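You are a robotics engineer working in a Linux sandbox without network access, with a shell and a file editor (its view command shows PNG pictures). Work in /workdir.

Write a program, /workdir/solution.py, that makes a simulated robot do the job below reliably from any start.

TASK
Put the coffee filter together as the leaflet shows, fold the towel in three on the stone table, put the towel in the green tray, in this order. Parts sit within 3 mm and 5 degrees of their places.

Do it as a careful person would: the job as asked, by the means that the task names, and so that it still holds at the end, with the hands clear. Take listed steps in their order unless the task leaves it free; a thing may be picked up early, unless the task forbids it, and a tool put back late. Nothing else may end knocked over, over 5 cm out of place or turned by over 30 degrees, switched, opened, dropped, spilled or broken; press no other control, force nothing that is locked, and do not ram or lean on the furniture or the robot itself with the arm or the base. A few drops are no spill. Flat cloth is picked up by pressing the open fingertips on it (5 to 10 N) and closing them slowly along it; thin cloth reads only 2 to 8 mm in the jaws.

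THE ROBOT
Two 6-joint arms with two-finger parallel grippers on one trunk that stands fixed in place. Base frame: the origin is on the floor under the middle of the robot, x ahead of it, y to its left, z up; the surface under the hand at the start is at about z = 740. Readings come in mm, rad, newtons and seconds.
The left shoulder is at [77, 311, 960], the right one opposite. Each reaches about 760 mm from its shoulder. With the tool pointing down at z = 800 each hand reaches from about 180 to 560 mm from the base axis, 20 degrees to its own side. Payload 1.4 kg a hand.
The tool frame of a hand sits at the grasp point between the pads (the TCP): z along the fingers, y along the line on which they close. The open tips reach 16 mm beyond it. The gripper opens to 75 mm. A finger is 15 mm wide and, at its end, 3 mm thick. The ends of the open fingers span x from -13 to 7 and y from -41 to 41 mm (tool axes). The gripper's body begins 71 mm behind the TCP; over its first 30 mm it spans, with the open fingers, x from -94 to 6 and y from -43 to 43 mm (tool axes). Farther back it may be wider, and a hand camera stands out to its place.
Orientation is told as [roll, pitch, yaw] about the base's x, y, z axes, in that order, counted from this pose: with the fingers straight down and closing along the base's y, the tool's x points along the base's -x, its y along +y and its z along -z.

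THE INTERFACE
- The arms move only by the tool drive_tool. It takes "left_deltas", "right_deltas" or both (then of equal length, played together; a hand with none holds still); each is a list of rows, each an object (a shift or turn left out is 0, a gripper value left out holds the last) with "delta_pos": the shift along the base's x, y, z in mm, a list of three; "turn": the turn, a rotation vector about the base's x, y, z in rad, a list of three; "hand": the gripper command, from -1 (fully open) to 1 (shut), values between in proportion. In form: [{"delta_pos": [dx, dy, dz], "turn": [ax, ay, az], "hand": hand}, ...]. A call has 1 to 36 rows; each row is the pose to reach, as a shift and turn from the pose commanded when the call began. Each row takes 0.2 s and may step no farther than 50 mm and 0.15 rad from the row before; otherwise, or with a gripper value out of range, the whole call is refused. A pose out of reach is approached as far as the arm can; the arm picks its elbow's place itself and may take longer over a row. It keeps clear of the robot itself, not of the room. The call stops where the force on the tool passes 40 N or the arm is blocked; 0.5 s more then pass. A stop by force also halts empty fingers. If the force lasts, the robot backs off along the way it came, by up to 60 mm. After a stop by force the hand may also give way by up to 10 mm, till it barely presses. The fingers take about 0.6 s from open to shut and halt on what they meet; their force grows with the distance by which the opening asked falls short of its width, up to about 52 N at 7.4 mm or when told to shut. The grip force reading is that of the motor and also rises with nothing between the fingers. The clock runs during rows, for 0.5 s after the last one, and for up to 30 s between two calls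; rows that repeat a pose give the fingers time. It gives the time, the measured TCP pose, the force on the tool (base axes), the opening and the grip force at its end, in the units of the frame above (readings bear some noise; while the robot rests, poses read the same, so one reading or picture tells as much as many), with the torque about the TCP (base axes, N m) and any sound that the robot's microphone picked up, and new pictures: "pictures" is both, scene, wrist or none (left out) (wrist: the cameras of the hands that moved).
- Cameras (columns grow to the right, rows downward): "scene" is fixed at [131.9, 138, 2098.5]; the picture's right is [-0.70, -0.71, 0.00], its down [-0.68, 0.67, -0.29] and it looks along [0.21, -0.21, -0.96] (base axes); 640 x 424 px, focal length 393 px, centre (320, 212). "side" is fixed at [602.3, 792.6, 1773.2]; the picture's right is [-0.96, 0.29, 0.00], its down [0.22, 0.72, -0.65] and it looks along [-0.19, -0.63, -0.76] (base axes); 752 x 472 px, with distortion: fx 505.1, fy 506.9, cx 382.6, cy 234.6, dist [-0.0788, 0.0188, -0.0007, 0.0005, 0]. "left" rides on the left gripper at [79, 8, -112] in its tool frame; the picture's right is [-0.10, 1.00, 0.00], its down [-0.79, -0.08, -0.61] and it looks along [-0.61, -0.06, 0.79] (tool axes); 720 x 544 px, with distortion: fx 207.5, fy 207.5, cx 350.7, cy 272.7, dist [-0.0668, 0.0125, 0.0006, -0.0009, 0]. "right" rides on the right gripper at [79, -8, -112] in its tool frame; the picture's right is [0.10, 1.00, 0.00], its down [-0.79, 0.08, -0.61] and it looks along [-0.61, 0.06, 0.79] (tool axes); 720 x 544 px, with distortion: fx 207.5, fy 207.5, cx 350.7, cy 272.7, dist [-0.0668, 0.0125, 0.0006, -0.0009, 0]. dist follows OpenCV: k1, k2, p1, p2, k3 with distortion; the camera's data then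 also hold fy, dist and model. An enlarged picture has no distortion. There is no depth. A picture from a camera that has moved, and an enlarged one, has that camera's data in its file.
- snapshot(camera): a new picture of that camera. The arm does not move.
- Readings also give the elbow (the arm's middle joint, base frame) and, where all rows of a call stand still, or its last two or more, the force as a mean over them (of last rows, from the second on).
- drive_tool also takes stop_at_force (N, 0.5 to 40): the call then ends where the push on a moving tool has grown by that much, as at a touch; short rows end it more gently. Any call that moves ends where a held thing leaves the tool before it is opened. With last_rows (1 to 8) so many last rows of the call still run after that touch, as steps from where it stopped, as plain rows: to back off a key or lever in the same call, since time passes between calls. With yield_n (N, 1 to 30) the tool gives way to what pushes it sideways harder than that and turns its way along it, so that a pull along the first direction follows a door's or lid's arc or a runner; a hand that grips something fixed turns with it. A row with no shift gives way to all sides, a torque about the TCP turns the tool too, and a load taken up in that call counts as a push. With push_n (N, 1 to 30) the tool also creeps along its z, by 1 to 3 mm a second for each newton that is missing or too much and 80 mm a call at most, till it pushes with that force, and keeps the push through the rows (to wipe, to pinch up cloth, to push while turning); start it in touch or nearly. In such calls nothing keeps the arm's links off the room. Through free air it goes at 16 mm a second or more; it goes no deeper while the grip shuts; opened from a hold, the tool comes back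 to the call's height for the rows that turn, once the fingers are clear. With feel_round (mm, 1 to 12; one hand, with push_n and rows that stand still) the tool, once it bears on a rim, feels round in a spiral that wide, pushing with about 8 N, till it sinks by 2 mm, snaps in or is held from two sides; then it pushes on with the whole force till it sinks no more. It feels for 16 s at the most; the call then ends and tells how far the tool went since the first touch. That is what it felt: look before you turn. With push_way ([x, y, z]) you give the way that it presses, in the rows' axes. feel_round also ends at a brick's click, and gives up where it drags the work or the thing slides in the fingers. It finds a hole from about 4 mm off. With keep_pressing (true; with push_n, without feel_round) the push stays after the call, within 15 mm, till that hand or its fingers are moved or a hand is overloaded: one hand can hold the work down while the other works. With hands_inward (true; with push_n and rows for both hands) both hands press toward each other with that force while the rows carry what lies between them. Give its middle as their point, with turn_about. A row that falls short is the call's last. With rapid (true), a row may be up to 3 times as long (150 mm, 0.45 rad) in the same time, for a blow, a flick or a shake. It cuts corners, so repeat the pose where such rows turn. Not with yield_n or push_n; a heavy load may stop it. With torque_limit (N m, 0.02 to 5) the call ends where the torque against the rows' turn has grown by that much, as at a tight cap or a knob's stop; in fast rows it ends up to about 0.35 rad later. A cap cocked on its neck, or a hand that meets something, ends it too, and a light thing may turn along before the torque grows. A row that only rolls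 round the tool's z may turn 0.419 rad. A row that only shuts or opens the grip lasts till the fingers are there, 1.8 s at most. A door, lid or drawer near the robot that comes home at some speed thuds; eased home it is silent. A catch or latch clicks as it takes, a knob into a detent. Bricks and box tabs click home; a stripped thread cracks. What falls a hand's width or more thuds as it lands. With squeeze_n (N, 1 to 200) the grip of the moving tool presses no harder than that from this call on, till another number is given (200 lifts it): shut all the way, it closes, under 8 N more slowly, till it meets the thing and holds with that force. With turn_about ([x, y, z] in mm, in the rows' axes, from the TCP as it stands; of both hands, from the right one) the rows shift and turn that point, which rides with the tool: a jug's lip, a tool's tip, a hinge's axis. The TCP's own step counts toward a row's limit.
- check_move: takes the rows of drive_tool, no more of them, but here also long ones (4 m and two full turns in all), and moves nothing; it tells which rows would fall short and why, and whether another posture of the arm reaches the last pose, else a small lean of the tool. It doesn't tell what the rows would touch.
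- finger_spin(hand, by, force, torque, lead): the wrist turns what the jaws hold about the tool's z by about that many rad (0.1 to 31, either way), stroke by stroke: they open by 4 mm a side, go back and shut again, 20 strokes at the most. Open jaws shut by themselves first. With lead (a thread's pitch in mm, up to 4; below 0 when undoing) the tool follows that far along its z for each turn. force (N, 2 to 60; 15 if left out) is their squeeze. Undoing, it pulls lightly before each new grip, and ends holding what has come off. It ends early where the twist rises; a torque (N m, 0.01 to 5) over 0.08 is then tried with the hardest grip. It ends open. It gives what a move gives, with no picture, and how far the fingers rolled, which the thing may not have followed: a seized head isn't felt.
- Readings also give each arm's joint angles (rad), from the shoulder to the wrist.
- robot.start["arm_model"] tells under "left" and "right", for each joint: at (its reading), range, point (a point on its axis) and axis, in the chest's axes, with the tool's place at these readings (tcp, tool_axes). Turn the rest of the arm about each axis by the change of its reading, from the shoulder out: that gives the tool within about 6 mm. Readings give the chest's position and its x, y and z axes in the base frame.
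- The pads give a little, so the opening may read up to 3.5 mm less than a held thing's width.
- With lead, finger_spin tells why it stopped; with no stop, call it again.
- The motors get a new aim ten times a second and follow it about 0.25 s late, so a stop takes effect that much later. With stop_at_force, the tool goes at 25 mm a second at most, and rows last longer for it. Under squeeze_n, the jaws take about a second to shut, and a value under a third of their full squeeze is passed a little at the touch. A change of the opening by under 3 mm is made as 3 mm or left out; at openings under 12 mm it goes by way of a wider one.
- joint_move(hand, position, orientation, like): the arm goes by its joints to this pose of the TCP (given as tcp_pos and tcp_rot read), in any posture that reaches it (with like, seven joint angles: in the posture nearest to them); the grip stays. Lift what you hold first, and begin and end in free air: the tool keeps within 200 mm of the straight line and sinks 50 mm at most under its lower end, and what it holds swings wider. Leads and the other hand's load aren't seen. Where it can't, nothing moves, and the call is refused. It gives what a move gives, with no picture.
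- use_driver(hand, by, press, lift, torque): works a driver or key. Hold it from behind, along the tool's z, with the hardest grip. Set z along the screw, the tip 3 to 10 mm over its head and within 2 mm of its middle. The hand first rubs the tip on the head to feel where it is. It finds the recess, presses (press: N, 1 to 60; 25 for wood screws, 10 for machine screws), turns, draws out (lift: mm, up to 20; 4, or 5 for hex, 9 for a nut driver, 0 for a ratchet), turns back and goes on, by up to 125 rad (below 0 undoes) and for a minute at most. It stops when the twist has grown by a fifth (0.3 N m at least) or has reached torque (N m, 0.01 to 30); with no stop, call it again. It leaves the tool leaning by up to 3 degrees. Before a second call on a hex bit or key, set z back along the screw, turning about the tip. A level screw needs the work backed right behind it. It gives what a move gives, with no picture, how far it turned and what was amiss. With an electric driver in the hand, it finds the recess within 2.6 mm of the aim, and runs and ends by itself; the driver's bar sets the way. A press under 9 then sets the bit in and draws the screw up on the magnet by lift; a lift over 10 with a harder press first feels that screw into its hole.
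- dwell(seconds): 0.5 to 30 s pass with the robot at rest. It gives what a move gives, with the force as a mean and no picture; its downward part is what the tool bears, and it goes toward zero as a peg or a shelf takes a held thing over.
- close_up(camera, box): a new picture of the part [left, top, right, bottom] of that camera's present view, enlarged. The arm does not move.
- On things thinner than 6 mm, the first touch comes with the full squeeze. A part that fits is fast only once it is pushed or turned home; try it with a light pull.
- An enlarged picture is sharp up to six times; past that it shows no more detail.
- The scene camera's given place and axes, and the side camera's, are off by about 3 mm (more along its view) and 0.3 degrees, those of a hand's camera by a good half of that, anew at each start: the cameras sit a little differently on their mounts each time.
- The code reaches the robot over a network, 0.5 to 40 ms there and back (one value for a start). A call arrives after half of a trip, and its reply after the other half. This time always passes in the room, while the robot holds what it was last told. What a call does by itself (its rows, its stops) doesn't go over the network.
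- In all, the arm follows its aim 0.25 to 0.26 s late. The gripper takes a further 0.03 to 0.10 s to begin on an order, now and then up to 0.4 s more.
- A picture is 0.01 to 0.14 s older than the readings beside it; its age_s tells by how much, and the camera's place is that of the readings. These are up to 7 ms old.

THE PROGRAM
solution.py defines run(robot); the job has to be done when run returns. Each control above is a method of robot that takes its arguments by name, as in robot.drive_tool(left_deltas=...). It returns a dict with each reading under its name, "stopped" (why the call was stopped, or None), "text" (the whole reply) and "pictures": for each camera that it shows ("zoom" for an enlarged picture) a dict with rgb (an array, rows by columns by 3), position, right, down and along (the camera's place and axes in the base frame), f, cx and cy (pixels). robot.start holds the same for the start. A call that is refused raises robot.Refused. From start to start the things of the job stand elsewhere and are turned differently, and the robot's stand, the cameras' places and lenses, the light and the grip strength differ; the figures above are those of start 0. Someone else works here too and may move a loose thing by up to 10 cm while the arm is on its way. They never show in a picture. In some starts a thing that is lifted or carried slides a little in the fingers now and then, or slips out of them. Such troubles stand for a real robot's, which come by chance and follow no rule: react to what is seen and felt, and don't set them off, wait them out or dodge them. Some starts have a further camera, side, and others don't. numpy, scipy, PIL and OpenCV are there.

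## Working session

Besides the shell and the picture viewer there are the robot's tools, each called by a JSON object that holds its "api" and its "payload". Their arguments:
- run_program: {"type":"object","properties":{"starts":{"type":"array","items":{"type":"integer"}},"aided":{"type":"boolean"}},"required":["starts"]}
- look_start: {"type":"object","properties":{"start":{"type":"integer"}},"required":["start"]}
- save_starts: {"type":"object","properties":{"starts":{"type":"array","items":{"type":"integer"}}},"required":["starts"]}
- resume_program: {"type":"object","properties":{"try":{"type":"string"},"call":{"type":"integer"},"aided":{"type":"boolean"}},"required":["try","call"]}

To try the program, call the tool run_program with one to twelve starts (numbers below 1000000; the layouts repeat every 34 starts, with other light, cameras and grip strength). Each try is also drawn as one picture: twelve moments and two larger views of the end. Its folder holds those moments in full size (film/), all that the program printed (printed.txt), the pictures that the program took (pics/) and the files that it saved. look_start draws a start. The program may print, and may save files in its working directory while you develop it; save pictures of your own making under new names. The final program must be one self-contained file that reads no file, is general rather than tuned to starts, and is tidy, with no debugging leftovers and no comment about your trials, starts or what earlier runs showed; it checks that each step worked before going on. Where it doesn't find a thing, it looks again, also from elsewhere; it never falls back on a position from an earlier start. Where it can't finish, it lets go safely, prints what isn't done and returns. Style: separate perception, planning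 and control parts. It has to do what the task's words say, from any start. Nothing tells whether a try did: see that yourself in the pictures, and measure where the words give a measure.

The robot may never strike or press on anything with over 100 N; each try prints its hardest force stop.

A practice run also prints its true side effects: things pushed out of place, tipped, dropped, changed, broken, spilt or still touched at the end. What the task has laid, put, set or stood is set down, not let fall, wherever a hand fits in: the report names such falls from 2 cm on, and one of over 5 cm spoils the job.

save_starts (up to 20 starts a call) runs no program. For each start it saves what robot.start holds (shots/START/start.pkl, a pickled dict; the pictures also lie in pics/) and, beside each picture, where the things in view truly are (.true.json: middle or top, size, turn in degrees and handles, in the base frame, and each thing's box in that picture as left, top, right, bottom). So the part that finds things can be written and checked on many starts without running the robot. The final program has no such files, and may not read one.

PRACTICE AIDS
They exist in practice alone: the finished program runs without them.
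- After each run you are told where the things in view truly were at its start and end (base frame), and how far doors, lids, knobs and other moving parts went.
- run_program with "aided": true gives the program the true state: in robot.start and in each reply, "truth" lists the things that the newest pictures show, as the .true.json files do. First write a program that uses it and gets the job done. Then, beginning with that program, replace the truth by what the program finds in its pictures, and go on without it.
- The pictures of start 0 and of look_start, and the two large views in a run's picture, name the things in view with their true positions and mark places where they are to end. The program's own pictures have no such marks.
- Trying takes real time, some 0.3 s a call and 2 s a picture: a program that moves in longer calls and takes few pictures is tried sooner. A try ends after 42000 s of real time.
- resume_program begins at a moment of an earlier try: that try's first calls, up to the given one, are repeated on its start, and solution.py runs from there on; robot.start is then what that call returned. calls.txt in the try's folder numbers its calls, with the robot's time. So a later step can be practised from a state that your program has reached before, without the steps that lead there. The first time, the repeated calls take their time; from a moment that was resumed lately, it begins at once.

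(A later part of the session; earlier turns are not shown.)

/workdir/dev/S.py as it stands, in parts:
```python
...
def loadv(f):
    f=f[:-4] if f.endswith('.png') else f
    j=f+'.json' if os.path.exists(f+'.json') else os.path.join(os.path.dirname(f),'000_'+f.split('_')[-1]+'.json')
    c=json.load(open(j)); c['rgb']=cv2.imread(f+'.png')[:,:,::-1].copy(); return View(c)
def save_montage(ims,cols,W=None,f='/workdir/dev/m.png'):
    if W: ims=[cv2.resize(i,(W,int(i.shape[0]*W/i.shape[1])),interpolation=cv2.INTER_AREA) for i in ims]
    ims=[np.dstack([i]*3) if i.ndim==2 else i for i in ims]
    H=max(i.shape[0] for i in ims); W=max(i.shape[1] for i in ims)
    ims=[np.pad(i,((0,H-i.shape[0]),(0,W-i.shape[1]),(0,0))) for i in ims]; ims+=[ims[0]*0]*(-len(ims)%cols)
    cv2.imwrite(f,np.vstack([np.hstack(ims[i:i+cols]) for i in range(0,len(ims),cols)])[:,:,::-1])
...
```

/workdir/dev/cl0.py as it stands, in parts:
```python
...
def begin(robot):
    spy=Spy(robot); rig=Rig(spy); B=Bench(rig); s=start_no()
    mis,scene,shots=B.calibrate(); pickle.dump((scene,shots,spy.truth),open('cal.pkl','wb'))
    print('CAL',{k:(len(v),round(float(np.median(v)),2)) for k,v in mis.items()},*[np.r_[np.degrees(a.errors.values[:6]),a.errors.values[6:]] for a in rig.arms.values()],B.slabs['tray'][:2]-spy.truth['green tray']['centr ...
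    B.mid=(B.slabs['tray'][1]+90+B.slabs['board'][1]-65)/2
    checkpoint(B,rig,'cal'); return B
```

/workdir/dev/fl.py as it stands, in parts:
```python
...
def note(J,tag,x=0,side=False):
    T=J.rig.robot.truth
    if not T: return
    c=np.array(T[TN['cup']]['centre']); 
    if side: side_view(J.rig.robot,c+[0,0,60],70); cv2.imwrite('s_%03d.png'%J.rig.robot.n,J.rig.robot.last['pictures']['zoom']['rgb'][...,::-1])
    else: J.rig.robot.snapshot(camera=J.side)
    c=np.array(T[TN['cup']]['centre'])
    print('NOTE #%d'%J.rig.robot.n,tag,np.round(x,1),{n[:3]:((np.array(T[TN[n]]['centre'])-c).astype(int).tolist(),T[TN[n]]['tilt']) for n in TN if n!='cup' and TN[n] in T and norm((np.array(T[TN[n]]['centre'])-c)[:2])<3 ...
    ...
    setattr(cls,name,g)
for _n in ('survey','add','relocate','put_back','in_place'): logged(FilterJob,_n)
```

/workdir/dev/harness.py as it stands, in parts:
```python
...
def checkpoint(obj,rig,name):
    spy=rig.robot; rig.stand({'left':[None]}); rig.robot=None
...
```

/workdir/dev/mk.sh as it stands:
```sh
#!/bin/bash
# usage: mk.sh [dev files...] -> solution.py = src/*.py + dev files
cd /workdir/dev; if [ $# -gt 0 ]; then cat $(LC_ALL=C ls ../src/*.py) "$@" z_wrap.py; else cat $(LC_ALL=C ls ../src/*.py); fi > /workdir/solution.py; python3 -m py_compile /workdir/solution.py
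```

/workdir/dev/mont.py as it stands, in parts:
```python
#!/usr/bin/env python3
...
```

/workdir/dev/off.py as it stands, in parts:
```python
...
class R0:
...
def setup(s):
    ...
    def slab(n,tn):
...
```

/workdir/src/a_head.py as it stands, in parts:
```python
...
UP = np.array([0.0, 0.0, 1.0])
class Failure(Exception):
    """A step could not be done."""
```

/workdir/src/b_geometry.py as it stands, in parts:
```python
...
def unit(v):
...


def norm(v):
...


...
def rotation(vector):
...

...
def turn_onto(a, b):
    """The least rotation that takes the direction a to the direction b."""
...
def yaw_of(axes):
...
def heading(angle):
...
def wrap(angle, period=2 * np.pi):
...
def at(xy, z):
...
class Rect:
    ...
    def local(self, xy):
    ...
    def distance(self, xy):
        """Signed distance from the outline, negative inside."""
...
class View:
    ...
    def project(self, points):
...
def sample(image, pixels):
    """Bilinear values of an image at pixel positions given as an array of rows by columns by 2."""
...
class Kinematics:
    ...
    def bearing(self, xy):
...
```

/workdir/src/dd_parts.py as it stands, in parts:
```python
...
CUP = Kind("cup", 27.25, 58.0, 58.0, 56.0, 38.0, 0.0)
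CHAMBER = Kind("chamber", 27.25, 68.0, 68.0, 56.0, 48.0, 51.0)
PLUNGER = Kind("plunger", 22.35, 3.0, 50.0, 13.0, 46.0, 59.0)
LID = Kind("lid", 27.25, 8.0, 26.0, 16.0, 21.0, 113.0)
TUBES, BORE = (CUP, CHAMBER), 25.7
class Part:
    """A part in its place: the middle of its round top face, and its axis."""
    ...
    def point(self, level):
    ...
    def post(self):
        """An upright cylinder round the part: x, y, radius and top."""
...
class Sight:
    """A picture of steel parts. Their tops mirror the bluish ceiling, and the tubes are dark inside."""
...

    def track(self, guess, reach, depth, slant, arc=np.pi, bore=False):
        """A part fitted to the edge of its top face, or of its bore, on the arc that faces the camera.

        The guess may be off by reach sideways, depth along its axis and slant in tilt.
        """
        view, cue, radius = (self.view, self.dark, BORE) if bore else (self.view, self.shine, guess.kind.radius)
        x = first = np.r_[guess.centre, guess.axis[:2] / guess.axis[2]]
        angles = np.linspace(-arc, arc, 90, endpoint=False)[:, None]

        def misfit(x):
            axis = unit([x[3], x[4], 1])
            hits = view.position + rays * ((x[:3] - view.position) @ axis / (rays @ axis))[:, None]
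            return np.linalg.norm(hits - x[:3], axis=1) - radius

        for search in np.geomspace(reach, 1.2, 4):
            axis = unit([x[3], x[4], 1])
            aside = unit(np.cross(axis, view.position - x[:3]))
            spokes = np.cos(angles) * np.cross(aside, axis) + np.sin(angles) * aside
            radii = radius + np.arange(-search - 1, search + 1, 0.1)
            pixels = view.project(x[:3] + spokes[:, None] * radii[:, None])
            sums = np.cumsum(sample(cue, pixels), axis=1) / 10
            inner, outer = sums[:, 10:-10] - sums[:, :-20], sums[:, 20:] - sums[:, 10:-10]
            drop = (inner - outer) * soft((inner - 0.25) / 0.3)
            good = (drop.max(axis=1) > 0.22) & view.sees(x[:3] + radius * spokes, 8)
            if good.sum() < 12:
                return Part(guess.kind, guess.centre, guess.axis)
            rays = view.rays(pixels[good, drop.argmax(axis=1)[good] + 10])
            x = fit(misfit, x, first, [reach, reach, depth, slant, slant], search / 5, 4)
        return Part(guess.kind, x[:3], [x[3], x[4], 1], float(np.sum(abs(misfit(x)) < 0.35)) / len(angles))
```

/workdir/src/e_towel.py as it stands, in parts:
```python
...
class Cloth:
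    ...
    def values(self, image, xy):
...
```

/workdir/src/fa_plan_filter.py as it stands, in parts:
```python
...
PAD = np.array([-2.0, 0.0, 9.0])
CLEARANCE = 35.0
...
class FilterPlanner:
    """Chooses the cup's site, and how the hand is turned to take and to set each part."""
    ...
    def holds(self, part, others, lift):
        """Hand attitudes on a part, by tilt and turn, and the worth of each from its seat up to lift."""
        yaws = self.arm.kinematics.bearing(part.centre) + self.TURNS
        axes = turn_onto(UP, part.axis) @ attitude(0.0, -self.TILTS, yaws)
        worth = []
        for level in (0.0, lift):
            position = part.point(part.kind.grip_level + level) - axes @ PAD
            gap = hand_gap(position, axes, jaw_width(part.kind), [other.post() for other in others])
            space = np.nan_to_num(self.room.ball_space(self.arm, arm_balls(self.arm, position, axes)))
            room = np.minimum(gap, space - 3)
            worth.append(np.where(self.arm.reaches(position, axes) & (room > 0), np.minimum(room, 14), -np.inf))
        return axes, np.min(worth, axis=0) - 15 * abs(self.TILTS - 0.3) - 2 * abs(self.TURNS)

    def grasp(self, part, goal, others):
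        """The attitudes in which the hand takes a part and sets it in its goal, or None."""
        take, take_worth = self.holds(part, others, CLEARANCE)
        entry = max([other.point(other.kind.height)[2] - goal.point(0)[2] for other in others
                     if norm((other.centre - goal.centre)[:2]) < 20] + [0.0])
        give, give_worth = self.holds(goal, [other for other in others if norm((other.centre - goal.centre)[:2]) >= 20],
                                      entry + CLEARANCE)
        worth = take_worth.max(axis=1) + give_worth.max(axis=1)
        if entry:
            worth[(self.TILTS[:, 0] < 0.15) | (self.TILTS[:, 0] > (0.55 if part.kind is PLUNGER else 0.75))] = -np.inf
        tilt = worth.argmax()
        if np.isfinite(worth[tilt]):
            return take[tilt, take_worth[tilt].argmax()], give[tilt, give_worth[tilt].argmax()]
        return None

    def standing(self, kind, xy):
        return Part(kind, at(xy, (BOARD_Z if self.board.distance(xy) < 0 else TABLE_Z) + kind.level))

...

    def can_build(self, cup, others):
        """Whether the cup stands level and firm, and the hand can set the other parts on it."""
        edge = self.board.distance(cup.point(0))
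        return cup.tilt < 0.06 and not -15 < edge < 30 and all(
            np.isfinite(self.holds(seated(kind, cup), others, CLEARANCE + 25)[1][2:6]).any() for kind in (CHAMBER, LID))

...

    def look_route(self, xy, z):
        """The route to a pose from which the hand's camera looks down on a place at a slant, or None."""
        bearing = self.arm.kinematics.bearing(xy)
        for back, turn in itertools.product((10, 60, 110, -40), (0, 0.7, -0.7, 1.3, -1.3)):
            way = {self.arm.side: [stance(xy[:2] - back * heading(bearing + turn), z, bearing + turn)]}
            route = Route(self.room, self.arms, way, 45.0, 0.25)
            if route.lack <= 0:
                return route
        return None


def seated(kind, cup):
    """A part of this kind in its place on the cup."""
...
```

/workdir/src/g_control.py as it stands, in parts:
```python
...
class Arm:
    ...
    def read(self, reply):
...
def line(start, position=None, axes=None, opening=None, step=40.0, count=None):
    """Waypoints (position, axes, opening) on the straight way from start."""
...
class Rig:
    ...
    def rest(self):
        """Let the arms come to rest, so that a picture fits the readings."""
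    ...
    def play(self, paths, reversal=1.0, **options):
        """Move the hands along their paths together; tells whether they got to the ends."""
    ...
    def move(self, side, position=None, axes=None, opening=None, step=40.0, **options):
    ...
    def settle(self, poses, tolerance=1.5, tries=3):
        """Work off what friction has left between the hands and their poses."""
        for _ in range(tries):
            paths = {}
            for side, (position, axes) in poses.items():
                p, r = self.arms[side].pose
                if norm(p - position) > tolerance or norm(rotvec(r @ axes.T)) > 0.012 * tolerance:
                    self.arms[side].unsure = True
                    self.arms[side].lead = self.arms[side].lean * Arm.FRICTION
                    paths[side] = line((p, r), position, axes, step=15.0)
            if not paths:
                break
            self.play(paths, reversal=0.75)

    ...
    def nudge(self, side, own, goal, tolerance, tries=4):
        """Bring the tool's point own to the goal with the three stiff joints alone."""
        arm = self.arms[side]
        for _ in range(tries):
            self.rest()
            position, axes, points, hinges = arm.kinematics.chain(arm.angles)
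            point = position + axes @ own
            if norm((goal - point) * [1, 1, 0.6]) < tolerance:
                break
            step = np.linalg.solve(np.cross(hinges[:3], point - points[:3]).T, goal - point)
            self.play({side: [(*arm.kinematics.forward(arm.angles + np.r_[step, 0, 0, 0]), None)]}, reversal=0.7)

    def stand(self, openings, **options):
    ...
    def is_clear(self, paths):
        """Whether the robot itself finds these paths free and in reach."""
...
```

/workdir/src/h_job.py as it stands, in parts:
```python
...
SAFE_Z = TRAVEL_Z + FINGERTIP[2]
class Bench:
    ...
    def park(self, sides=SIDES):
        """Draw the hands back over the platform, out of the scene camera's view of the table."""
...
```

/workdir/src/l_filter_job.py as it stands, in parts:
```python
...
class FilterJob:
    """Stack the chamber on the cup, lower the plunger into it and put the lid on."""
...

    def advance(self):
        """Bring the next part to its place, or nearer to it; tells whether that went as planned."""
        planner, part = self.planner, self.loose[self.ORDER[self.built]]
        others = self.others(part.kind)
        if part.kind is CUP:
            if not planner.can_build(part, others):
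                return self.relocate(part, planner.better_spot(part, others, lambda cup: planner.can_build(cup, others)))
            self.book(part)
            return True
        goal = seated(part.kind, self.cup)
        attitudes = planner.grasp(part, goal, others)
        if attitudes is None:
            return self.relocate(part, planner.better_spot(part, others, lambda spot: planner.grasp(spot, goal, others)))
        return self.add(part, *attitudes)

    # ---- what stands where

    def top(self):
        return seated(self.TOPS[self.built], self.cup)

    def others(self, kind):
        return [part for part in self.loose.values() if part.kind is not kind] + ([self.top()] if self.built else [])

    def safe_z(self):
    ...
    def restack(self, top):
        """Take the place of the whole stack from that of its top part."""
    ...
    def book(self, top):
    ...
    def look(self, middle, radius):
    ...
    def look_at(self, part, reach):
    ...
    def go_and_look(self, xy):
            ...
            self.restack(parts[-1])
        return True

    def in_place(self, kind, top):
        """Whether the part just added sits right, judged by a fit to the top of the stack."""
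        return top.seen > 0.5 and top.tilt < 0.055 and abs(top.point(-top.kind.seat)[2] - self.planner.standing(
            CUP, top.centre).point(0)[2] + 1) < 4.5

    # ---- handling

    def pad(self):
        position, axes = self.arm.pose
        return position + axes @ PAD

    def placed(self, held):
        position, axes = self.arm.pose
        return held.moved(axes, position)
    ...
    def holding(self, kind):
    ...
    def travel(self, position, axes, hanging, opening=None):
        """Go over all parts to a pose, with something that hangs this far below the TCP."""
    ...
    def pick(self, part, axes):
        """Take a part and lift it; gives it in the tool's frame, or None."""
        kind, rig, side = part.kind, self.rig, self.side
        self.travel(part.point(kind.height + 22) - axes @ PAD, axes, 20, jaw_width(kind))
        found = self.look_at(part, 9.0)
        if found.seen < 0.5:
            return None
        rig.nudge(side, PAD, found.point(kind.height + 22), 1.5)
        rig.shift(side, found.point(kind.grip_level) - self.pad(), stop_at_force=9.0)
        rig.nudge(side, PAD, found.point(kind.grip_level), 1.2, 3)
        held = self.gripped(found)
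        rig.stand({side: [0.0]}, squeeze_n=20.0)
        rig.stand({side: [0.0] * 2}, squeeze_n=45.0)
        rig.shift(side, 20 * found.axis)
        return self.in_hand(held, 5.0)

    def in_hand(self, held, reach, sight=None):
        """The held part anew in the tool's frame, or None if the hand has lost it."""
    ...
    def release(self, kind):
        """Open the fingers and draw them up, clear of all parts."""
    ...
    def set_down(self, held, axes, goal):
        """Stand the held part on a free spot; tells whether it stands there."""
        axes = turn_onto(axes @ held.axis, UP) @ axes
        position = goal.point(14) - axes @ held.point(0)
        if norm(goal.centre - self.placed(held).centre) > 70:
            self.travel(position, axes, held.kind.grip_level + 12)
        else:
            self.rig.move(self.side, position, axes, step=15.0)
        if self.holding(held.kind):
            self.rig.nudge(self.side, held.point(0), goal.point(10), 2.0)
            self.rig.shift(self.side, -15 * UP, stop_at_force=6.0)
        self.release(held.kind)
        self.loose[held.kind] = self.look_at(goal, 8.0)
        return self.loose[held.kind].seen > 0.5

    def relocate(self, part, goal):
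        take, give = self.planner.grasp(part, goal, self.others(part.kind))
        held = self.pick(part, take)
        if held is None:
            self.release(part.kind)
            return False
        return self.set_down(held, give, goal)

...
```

View /workdir/dev/m.png

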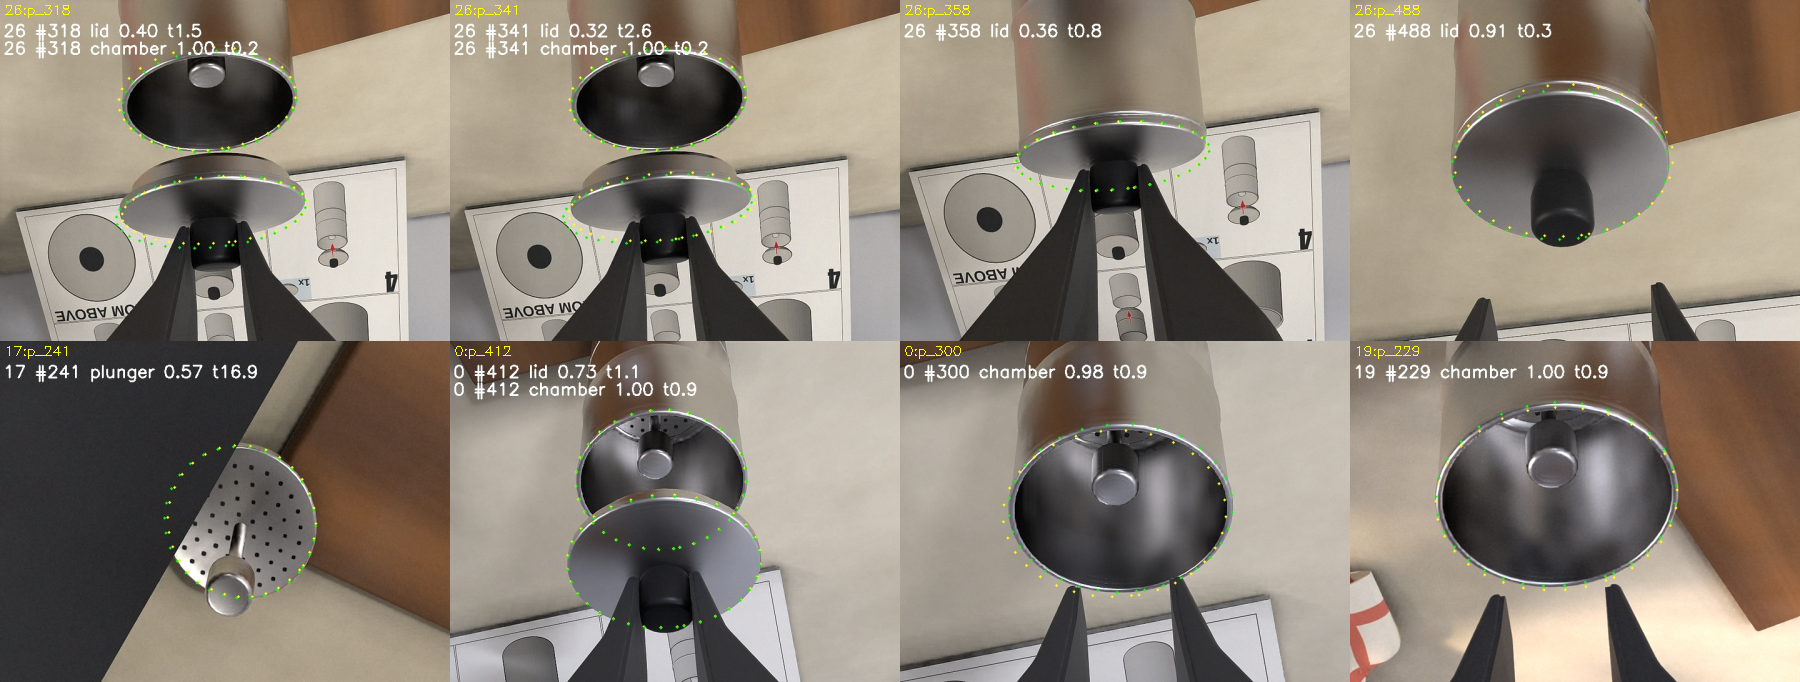

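```bash
cd /workdir/dev; ls ../shots/17/pics/*.png; python3 - <<'E'
from S import *
ims=[]
for s in (17,):
  for c in ('scene','side'):
    f='../shots/%d/pics/000_%s.png'%(s,c)
    if not os.path.exists(f): f='../shots/0/pics/000_side.png'
    v=loadv(f); im=cv2.resize(v.rgb,None,fx=3,fy=3,interpolation=cv2.INTER_CUBIC)
    P=np.array([(150,y,z) for y in range(-420,421,20) for z in (850,)]+[(x,y,850) for x in range(-100,151,20) for y in (-420,420)])
    for u in v.project(P): cv2.circle(im,(int(u[0]*3+1),int(u[1]*3+1)),2,(255,255,0),-1)
    u=(v.project([100,0,870])*3).astype(int); ims.append(im[max(u[1]-400,0):u[1]+400,max(u[0]-450,0):u[0]+450])
save_montage(ims,2)
E
cat e9.py e10.py | head -50
```

```text
../shots/17/pics/000_left.png
../shots/17/pics/000_right.png
../shots/17/pics/000_scene.png
../shots/17/pics/000_side.png
def run(robot):
    spy=Spy(robot); rig=Rig(spy); rng=np.random.default_rng(start_no()); out=[]; B=Bench(rig)
    B.park()
    for k in range(700):
        c=np.array([rng.uniform(200,560),rng.uniform(-160,160)]); d=rng.uniform(110,330); n=heading(np.pi/2+rng.uniform(-1,1)); z=rng.choice([742,742,800,900,1050,1150])
        rows={}; Q={}
        for h,a in rig.arms.items():
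            tip=at(c+a.sign*n*d/2,z); yaw=rng.uniform(-1.6,1.6)*rng.choice([.4,1])-a.sign*.3; t=a.least_tilt(tip,yaw,FINGERTIP)
            if t>1.3: break
            R=attitude(0,-t,yaw); Q[h]=a.joints_for(tip-R@FINGERTIP,R); R1=attitude(0,-t,yaw)
            try: mid=a.joints_for(at(np.array([max(tip[0],300),tip[1]+a.sign*120]),max(z,950)),R)
            except Failure: break
            rows[h+'_deltas']=rig.rows(a,[mid,Q[h]],[50,50])
        if len(rows)<2: continue
        try: out.append((Q,robot.check_move(**rows)['text']))
        except Exception as e: print(e)
    pickle.dump(out,open('chk.pkl','wb'))
def run(robot):
    B=restore(robot,'012','flat'); rig=B.rig; H=ClothHands(rig); yc=B.mid; L=420; e=14
    C,m=look(B); a,b=far_pair(C); n=unit(a-b); u=-left_of(n); yaw=angle_of(u)
    grab(B,H,{'left':(a-n*12-u*e,yaw),'right':(b+n*12-u*e,yaw)},width=46)
    for h in SIDES: shot(B,H,h,'pinched')
    W=lambda x,z,w=108:{h:([x,yc+rig.arms[h].sign*w,z],0.) for h in SIDES}
    go=lambda seq,step=35:H.carry({h:[w[h] for w in seq] for h in SIDES},step)
    far=560
    go([{h:(H.tip(h)+[0,0,50],yaw) for h in SIDES},W(560,1000),W(far+40,745+L)]); sshot(B,[far,yc,950],260,'hang')
    go([W(far-40,740+L-70),W(far-160,740+L-170),W(far-2*L/3-20,740+L/3-e)]); sshot(B,[400,yc,800],200,'laid'); look(B,park=False,tag='held')
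    go([W(far-2*L/3+50,740+L/3-40),W(far-L/3-e-35,790),W(far-L/3-e-5,752)],25); sshot(B,[400,yc,780],200,'down')
    for h in SIDES: shot(B,H,h,'down')
    H.let_go(SIDES); C,m=look(B,tag='fold1'); checkpoint(B,rig,'fold1')
    a,b=far_pair(C); n=unit(a-b); u=-left_of(n); yaw=angle_of(u); c=(a+b)/2
    grab(B,H,{'left':(a-n*12-u*e,yaw),'right':(b+n*12-u*e,yaw)},width=46)
    for h in SIDES: shot(B,H,h,'pinched')
    W=lambda s,z,w=112:{h:(at(c-u*s+rig.arms[h].sign*w*n,z),yaw) for h in SIDES}
    go([W(e+15,780),W(L/6+10,740+L/3-50),W(L/3,740+L/3-25),W(L/2,740+L/3-45),W(2*L/3-e-25,785),W(2*L/3-e-8,757)],25); sshot(B,[400,yc,780],200,'down')
    for h in SIDES: shot(B,H,h,'down')
    H.let_go(SIDES); look(B,tag='fold2'); checkpoint(B,rig,'fold2')
```

View /workdir/dev/m.png

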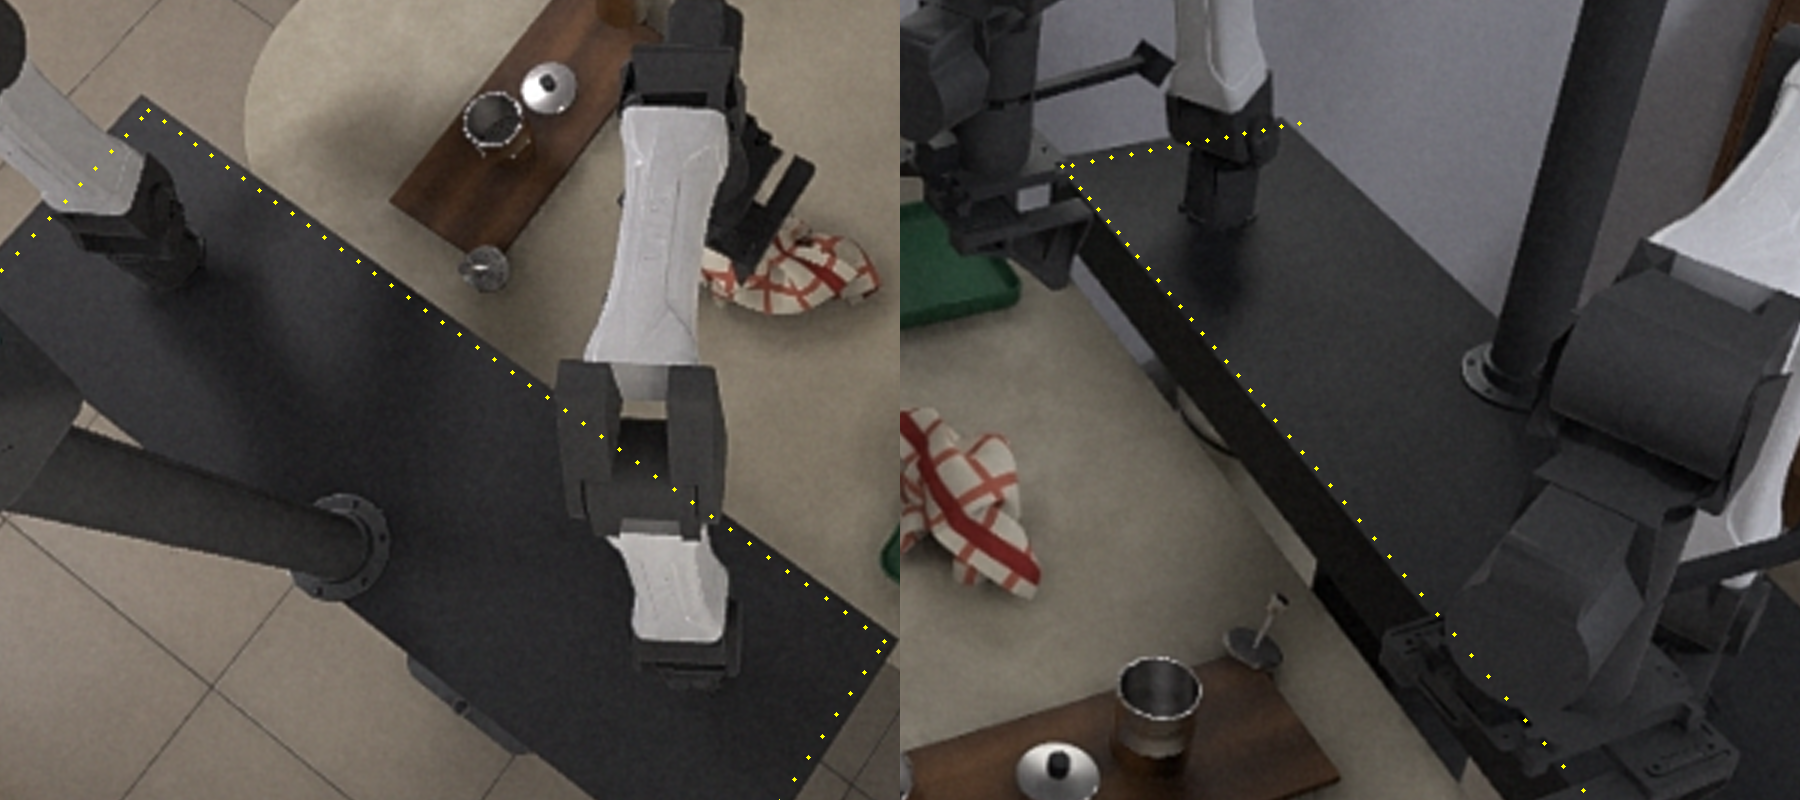

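```bash
cd /workdir/runs; ls 020_start13/pics | sed -n '/^32[0-9]/p;/^33[0-9]/p'; cd ../dev; python3 mont.py 3 600 $(ls ../runs/020_start13/pics/*.png | awk -F/ '{n=substr($NF,1,3)+0; if(n>=322 && n<=333) print}' | head -6)
```

```text
323_zoom.json
323_zoom.png
327_zoom.json
327_zoom.png
```

View /workdir/dev/m.png

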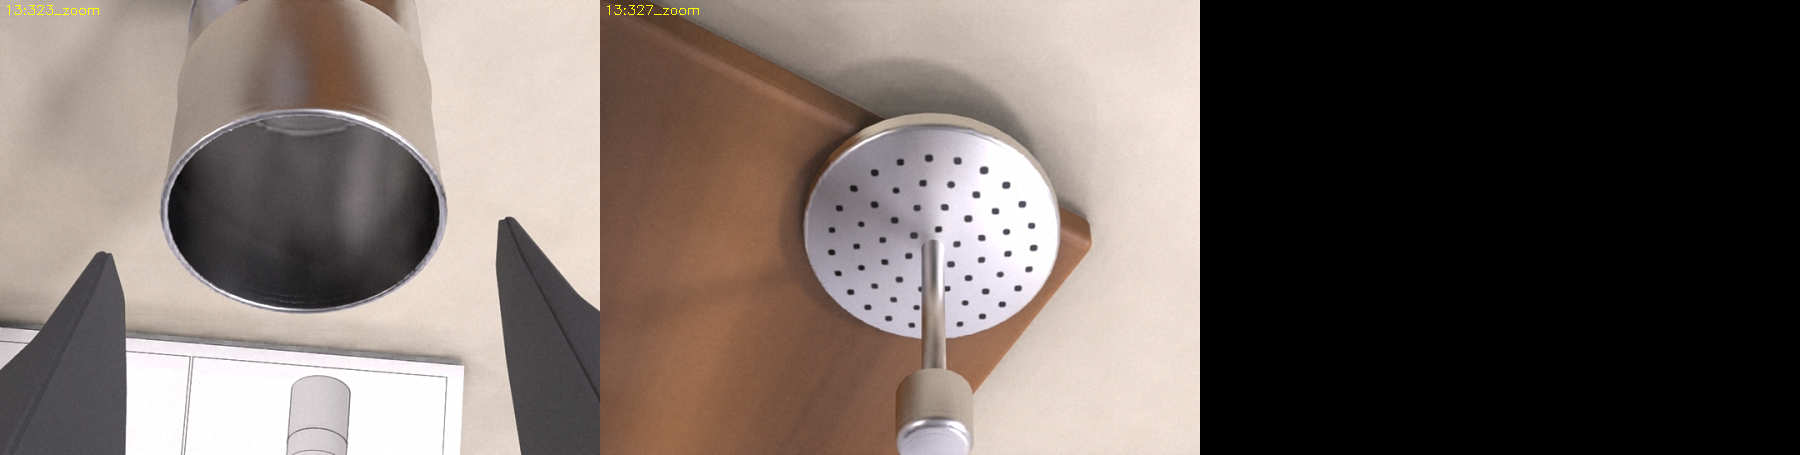

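```bash
cd /workdir
python3 - <<'E'
p='src/dd_parts.py'; s=open(p).read()
s=s.replace("13.0, 46.0, 59.0)","13.0, 46.0, 58.0)").replace("16.0, 21.0, 113.0)","16.0, 21.0, 112.0)")
s=s.replace('''    def track(self, guess''','''    def shows_knob(self, plunger):
        """Whether the plunger's knob shines against the dark inside of the chamber."""
        rings = at(np.multiply.outer([1.5, 3.0, 4.5, 10.0, 12.0], heading(np.linspace(0, 2 * np.pi, 24))), 0)
        contrasts = []
        for shift in itertools.product(range(-6, 7, 2), repeat=2):
            dark = sample(self.dark, self.view.project(plunger.point(PLUNGER.height) + at(shift, 0) + rings))
            contrasts.append(np.percentile(dark[3:], 35) - np.percentile(dark[:3], 75))
        return max(contrasts) > 0.2

    def track(self, guess''')
open(p,'w').write(s)

p='src/fa_plan_filter.py'; s=open(p).read()
s=s.replace("np.minimum(room, 14)","np.minimum(room, 12)").replace("- 15 * abs(self.TILTS - 0.3)","- 20 * abs(self.TILTS - 0.3)")
a=s.index('    def grasp(self'); b=s.index('    def standing')
s=s[:a]+'''    def grasps(self, part, goal, others):
        """Pairs of attitudes in which the hand takes a part and sets it in its goal, the best first."""
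        under = [other for other in others if norm((other.centre - goal.centre)[:2]) < 20]
        entry = max([other.point(other.kind.height)[2] - goal.point(0)[2] for other in under] + [0.0])
        take, take_worth = self.holds(part, others, CLEARANCE)
        give, give_worth = self.holds(goal, [other for other in others if other not in under], entry + CLEARANCE)
        worth = take_worth + give_worth.max(axis=1, keepdims=True)
        if under:
            worth[(self.TILTS[:, 0] < 0.15) | (self.TILTS[:, 0] > (0.55 if part.kind is PLUNGER else 0.75))] = -np.inf
        order = zip(*np.unravel_index(np.argsort(-worth, axis=None), worth.shape))
        return [(take[i, j], give[i, give_worth[i].argmax()]) for i, j in order if np.isfinite(worth[i, j])]

'''+s[b:]
a=s.index('    def can_build(self'); b=s.index('    def look_route')
s=s[:a]+'''    def stands_firm(self, cup):
        """Whether the cup stands level and clear of the board's edge, even if it is nudged outward."""
        outward = heading(self.arm.kinematics.bearing(cup.centre))
        edges = self.board.distance(cup.point(0)[:2] + np.outer([0, 10], outward))
        return cup.tilt < 0.06 and (edges.max() < -14 or edges.min() > 30)

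    def can_build(self, cup, others):
        """Whether the hand can set the other parts on the cup where it stands."""
        return self.stands_firm(cup) and all(
            np.isfinite(self.holds(seated(kind, cup), others, CLEARANCE + 25)[1][2:6]).any() for kind in (CHAMBER, LID))

    def spots(self, part, others):
        """A part as it would stand on the free spots of the board, the nearest first."""
        spots = self.board.point(*np.mgrid[-125:126:5, -40:41:5].reshape(2, -1))
        for xy in sorted(spots, key=lambda xy: norm(xy - part.point(0)[:2])):
            if all(norm(xy - other.post()[:2]) > other.post()[2] + part.kind.radius + 15 for other in others):
                yield self.standing(part.kind, xy)

'''+s[b:]
open(p,'w').write(s)

p='src/g_control.py'; s=open(p).read()
s=s.replace('''        for _ in range(tries):
            self.rest()
            position, axes, points''','''        for attempt in range(tries):
            self.rest()
            position, axes, points''').replace("None)]}, reversal=0.7)","None)]},\n                      reversal=0.7 if attempt == 0 else 0.35)")
open(p,'w').write(s)

p='src/l_filter_job.py'; s=open(p).read()
a=s.index('    def advance(self'); b=s.index('    # ---- what stands where')
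s=s[:a]+'''    def advance(self):
        """Bring the next part to its place, or nearer to it; tells whether all is still known."""
        planner, part = self.planner, self.loose[self.ORDER[self.built]]
        others = self.others(part.kind)
        if part.kind is CUP:
            if not planner.can_build(part, others):
                return self.relocate(part, lambda spot: planner.can_build(spot, others))
            self.book(part)
            return True
        goal = seated(part.kind, self.cup)
        attitudes = self.grasp(part, goal)
        if attitudes is None:
            return self.relocate(part, lambda spot: len(planner.grasps(spot, goal, others)) > 8)
        return self.add(part, *attitudes)

'''+s[b:]
a=s.index('    def in_place(self'); b=s.index('    # ---- handling')
s=s[:a]+'''    def in_place(self, kind, top):
        """Whether the part just added sits right, judged by a fit to the top of the stack."""
        ground = self.planner.standing(CUP, top.centre).point(0)[2]
        if top.seen < 0.5 or top.tilt > 0.06 or top.point(-top.kind.seat)[2] > ground + 3.5:
            return False
        if kind is not PLUNGER:
            return True
        plunger = Part(PLUNGER, top.point(PLUNGER.seat + PLUNGER.level - CHAMBER.seat), top.axis)
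        return self.go_and_look(top.centre) and self.look(top.centre, 45).shows_knob(plunger)

'''+s[b:]
a=s.index('    def relocate(self')
s=s[:a]+'''    def grasp(self, part, goal):
        """The best attitudes for taking a part to its goal that the robot itself finds free, or None."""
        for take, give in self.planner.grasps(part, goal, self.others(part.kind))[:40]:
            grip = part.point(part.kind.grip_level - 3) - take @ PAD
            if self.rig.is_clear({self.side: [(at(grip, SAFE_Z), take, None), (grip, take, None)]}):
                return take, give
        return None

    def relocate(self, part, suits):
        """Stand a part on the nearest spot of the board that suits."""
        for spot in filter(suits, self.planner.spots(part, self.others(part.kind))):
            attitudes = self.grasp(part, spot)
            if attitudes:
                held = self.pick(part, attitudes[0])
                return held is not None and self.set_down(held, attitudes[1], spot)
        raise Failure(f"the hand cannot bring the {part.kind.name} to a good place")

    def hover(self, held, axes, under, offset):
        """Bring the held part's foot to this offset from the stack's rim, and fit both anew.

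        None stands for a part that is lost from the hand or from sight.
        """
        far = offset[2] > 15
        leeway = (9.0, 2.0, 0.01, 1.4) if far else (2.5, 0.7, 0.01, 1.1) if offset[2] > 0 else (3.0, 2.0, 0.03, 2.2)
        self.rig.move(self.side, under.centre + offset - axes @ held.point(0), axes, step=15.0)
        for _ in range(3):
            self.rig.nudge(self.side, held.point(0), under.centre + offset, 2.5 if far else 0.9)
            if not self.holding(held.kind):
                return None, under
            rise = max(offset[2] + held.kind.level, 0) / 2
            sight = self.look(under.centre + rise * UP, 44 + rise / 2)
            if far or held.kind is CHAMBER:
                held = self.in_hand(held, 4.0, sight)
            under = sight.track(under, *leeway)
            if under.seen < 0.4:
                return held, None
            if far or norm((self.placed(held).point(0) - under.centre - offset)[:2]) < 1.0:
                break
        return held, under

    def slip_on(self, held, axes, under):
        """Lean the chamber or the lid, dip its low edge into the rim, sweep that to the wall and right it."""
        out, up = unit(at(-axes[:2, 0], 0)), under.axis
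        held, under = self.hover(held, rotation(0.1 * np.cross(UP, out)) @ axes, under, 6 * up - 2.5 * out)
        if held is not None and under is not None:
            part, path = self.placed(held), [self.arm.pose]
            offset = part.point(0) - under.centre
            sweep, upright = max(2.5 - offset @ out, 3.5), turn_onto(part.axis, up) @ path[0][1]
            for depth, ahead, axes, count in ((0.7, 0, path[0][1], 2), (1.2, sweep, path[0][1], 3),
                                              (9.0, sweep + 1.5, upright, 5)):
                foot = part.point(0) - (offset @ up + depth) * up + ahead * out
                path += line(path[-1], foot - axes @ held.point(0), axes, count=count)
            self.rig.play({self.side: path[1:]}, stop_at_force=11.0)
            held = self.in_hand(held, 3.0)
        return held, under

    def lower_into(self, held, axes, under):
        """Lower the plunger down the middle of the chamber till it is just over the floor."""
        held, under = self.hover(held, axes, under, 5 * under.axis)
        if held is not None and under is not None:
            floor = (PLUNGER.seat - CHAMBER.seat - CHAMBER.height) * under.axis
            for depth in (0.2, 0.85, 0.85):
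                way = (under.centre + depth * floor - self.placed(held).point(0)) @ under.axis
                if way < -3 and not self.rig.shift(self.side, way * under.axis, stop_at_force=12.0) and depth < 0.5:
                    return held, under
            if (self.placed(held).point(0) - under.centre - floor)[2] < 15:
                held, found = self.hover(held, self.arm.aim[1], under, floor + 4 * under.axis)
                under = found or under
        return held, under

    def add(self, part, take, give):
        """Take a loose part and seat it on the stack; tells whether all is still known."""
        kind, held, under = part.kind, self.pick(part, take), self.top()
        if held is None:
            return False
        del self.loose[kind]
        self.travel(under.centre + 28 * UP - give @ held.point(0), give, kind.grip_level + 12)
        for attempt in range(5):
            held, under = self.hover(held, turn_onto(give @ held.axis, under.axis) @ give, under, 28 * UP)
            if held is None or under is None:
                break
            self.restack(under)
            if self.built == 1 and attempt and not self.planner.stands_firm(self.cup):
                break
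            insert = self.lower_into if kind is PLUNGER else self.slip_on
            held, under = insert(held, turn_onto(give @ held.axis, under.axis) @ give, under)
            if held is None or under is None:
                break
            self.restack(under)
            above = (self.placed(held).point(0) - seated(kind, self.cup).point(0))[2]
            if above < (8 if kind is PLUNGER else 3 + attempt):
                return self.leave(kind)
            self.rig.shift(self.side, (under.centre[2] + 20 - self.placed(held).point(0)[2]) * UP)
        if self.holding(kind):
            self.rig.shift(self.side, 25 * UP)
            self.set_down(held, take, next(self.planner.spots(part, self.others(kind))))
        else:
            self.release(kind)
        return False

    def leave(self, kind):
        """Let go of a part on the stack and see how it sits; one that sits badly counts as loose again."""
        self.release(kind)
        top = self.look_at(seated(self.TOPS[self.built + 1], self.cup), 9.0)
        if self.in_place(kind, top):
            self.book(top)
            return True
        self.loose[kind] = top
        return top.seen > 0.5 and kind is not PLUNGER
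'''
s=s.replace('''        return self.in_hand(held, 5.0)
''','''        held = self.in_hand(held, 5.0)
        if held is None:
            self.release(kind)
        return held
''')
s=s.replace("self.rig.shift(self.side, -15 * UP, stop_at_force=6.0)","self.rig.shift(self.side, -13 * UP, stop_at_force=10.0)")
s=s.replace("stop_at_force=9.0","stop_at_force=12.0")
open(p,'w').write(s)
E
cd dev; sed -i "s/'put_back',/'leave',/" fl.py; cat >> fl.py <<'E'
_knob=Sight.shows_knob
def shows_knob(self,p):
    r=_knob(self,p); n=FD['J'].rig.robot.n; pickle.dump((self.view,FD['J'].bench.table_colours[FD['J'].side],p),open('k_%03d.pkl'%n,'wb')); print('STEP knob',r); return r
Sight.shows_knob=shows_knob
for _n in ('slip_on','lower_into'):
    def _w(f,n=_n):
        def g(J,*a):
            h,u=f(J,*a)
            note(J,n,-99 if h is None or u is None else (J.placed(h).point(0)-u.point(h.kind.seat-u.kind.seat))); return h,u
        return g
    setattr(FilterJob,_n,_w(getattr(FilterJob,_n)))
E
cat > e13.py <<'E'
def run(robot):
    B=begin(robot); J=FilterJob(B); FD['J']=J
    J.run(); note(J,'END')
    B.park(); checkpoint(B,B.rig,'filter')
E
cat > t9.py <<'E'
from off import *
N={'plain filter cup':CUP,'pierced filter chamber':CHAMBER,'filter plunger':PLUNGER,'filter lid':LID}
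for s in range(34):
    T,rig,B,sc=setup(s); t0=time.time()
    if B.slabs['tray'] is None: B.slabs['tray']=np.array([400,-400,0.])
    P=FilterPlanner(rig.arms,B.slab('tray'),B.slab('board')); parts={}
    for n,k in N.items():
        c=np.array(T[n]['centre']); l=P.board.local(c); ex=abs(l)-[150,65]; d=P.board.along*np.sign(l[0]) if ex[0]>ex[1] else P.board.across*np.sign(l[1])
        t=np.radians(T[n]['tilt']); ax=at(d*np.sin(t),np.cos(t)); parts[k]=Part(k,c+ax*(k.level-k.height/2),ax)
    cup=parts.pop(CUP); out=[]; O=list(parts.values())
    tl=lambda a,p:'%.1f'%np.arccos(-a[:,2]@p.axis)
    if not P.can_build(cup,O):
        g=next((g for g in P.spots(cup,O) if P.can_build(g,O) and P.grasps(cup,g,O)),None)
        if g is None: print(s,'NO SITE',np.isfinite(P.holds(cup,O,35)[1]).sum()); continue
        out.append('cup moves %d tilt %s'%(norm(g.point(29)-cup.point(29)),tl(P.grasps(cup,g,O)[0][0],cup))); cup=g
    st=[cup]
    for k in (CHAMBER,PLUNGER,LID):
        p=parts.pop(k); G=P.grasps(p,seated(k,cup),list(parts.values())+st[-1:]); a=G[0] if G else None
        out.append(k.name+' '+('NONE' if a is None else tl(a[0],p)+' y%.1f n%d'%(wrap(yaw_of(a[0])-P.arm.kinematics.bearing(p.centre)),len(G)))+('' if P.look_route(p.centre,870) else ' NOLOOK'))
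        if k is not PLUNGER: st.append(seated(k,cup))
    print(s,P.arm.side,out,'%.1fs'%(time.time()-t0))
E
python3 t9.py | cut -c1-150; ./mk.sh harness.py cl0.py fl.py e13.py
```

```text
0 left ['cup moves 16 tilt 0.3', 'chamber 0.3 y-0.0 n107', 'plunger 0.3 y-0.4 n53', 'lid 0.3 y-0.6 n101'] 0.0s
1 left ['chamber 0.3 y0.0 n104', 'plunger 0.3 y-0.4 n54', 'lid 0.3 y-0.0 n90'] 0.0s
2 left ['cup moves 36 tilt 0.5', 'chamber 0.3 y0.0 n108', 'plunger 0.3 y-0.6 n60', 'lid 0.3 y0.0 n90'] 0.0s
3 left ['cup moves 2 tilt 0.3', 'chamber 0.3 y-0.0 n72', 'plunger 0.3 y0.4 n60', 'lid 0.3 y0.0 n110'] 0.0s
4 left ['cup moves 19 tilt 0.3', 'chamber 0.3 y0.0 n104', 'plunger 0.3 y0.0 n51', 'lid 0.3 y-0.2 n91'] 0.0s
5 left ['chamber 0.3 y-0.0 n107', 'plunger 0.3 y0.0 n74', 'lid 0.4 y-0.0 n28'] 0.0s
6 left ['cup moves 17 tilt 0.3', 'chamber 0.3 y0.0 n110', 'plunger 0.3 y0.0 n70', 'lid 0.3 y0.0 n108'] 0.1s
7 left ['cup moves 16 tilt 0.3', 'chamber 0.3 y-0.0 n106', 'plunger 0.3 y0.0 n50', 'lid 0.3 y0.0 n74'] 0.1s
8 left ['cup moves 34 tilt 0.6', 'chamber 0.3 y0.0 n106', 'plunger 0.3 y0.0 n55', 'lid 0.3 y-0.0 n71'] 0.1s
9 left ['chamber 0.3 y0.0 n110', 'plunger 0.3 y-0.8 n23', 'lid 0.3 y0.6 n57'] 0.0s
10 left ['cup moves 6 tilt 0.3', 'chamber 0.3 y0.0 n90', 'plunger 0.3 y-0.0 n47', 'lid 0.3 y-0.8 n99'] 0.0s
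11 left ['cup moves 36 tilt 0.3', 'chamber 0.3 y0.0 n108', 'plunger 0.3 y-1.4 n14', 'lid 0.5 y-1.6 n31'] 0.0s
12 left ['cup moves 10 tilt 0.3', 'chamber 0.3 y0.0 n108', 'plunger 0.3 y0.6 n57', 'lid 0.3 y0.0 n87'] 0.0s
13 left ['cup moves 61 tilt 0.5', 'chamber 0.3 y0.0 n93', 'plunger 0.3 y0.0 n48', 'lid 0.3 y-0.0 n81'] 0.0s
14 right ['chamber 0.3 y0.0 n84', 'plunger 0.3 y-0.6 n64', 'lid 0.3 y0.0 n94'] 0.0s
15 left ['chamber 0.3 y0.0 n108', 'plunger 0.3 y0.0 n49', 'lid 0.3 y-0.6 n89'] 0.0s
16 left ['cup moves 34 tilt 0.8', 'chamber 0.7 y0.0 n5', 'plunger 0.4 y-0.6 n25', 'lid 0.3 y-0.0 n87'] 0.0s
17 left ['cup moves 33 tilt 0.4', 'chamber 0.3 y0.0 n108', 'plunger NONE', 'lid 0.3 y-1.0 n97'] 0.0s
18 left ['cup moves 12 tilt 0.3', 'chamber 0.3 y-0.0 n107', 'plunger 0.3 y0.4 n61', 'lid 0.3 y0.0 n108'] 0.0s
19 left ['cup moves 39 tilt 0.3', 'chamber 0.3 y0.0 n108', 'plunger 0.3 y0.6 n44', 'lid 0.3 y0.0 n107'] 0.0s
20 left ['chamber 0.3 y0.0 n104', 'plunger 0.3 y0.0 n70', 'lid 0.3 y0.0 n100'] 0.0s
21 left ['chamber 0.3 y0.0 n108', 'plunger 0.3 y0.0 n70', 'lid 0.3 y-1.2 n37'] 0.0s
22 left ['chamber 0.3 y0.0 n110', 'plunger 0.3 y0.0 n48', 'lid 0.3 y-0.2 n51'] 0.0s
23 left ['cup moves 45 tilt 0.4', 'chamber 0.3 y0.0 n108', 'plunger 0.3 y-0.8 n58', 'lid 0.3 y0.4 n102'] 0.0s
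24 left ['cup moves 19 tilt 0.3', 'chamber 0.3 y-0.4 n74', 'plunger 0.3 y-0.0 n70', 'lid 0.3 y1.2 n98'] 0.0s
25 left ['cup moves 10 tilt 0.3', 'chamber 0.3 y0.6 n62', 'plunger 0.3 y0.0 n74', 'lid 0.3 y0.0 n106'] 0.0s
26 left ['cup moves 69 tilt 0.3', 'chamber 0.3 y-0.0 n91', 'plunger 0.3 y1.2 n32', 'lid 0.2 y0.0 n22'] 0.1s
27 left ['cup moves 11 tilt 0.3', 'chamber 0.3 y-0.0 n106', 'plunger 0.3 y0.0 n55', 'lid 0.3 y-1.0 n87'] 0.0s
28 left ['cup moves 38 tilt 0.3', 'chamber 0.3 y0.0 n108', 'plunger 0.3 y0.2 n64', 'lid 0.3 y0.0 n82'] 0.1s
29 left ['cup moves 39 tilt 0.3', 'chamber 0.3 y-0.8 n13', 'plunger 0.3 y-0.4 n58', 'lid 0.3 y-0.2 n76'] 0.1s
30 left ['cup moves 41 tilt 0.3', 'chamber 0.3 y-0.2 n108', 'plunger 0.3 y-0.0 n53', 'lid 0.3 y0.2 n91'] 0.1s
31 left ['cup moves 41 tilt 0.3', 'chamber 0.3 y0.0 n109', 'plunger 0.3 y0.2 n44', 'lid 0.5 y-1.4 n32'] 0.1s
32 NO SITE 2
33 left ['cup moves 16 tilt 0.3', 'chamber 0.3 y0.0 n108', 'plunger 0.3 y0.6 n60', 'lid 0.3 y1.2 n96'] 0.0s
```

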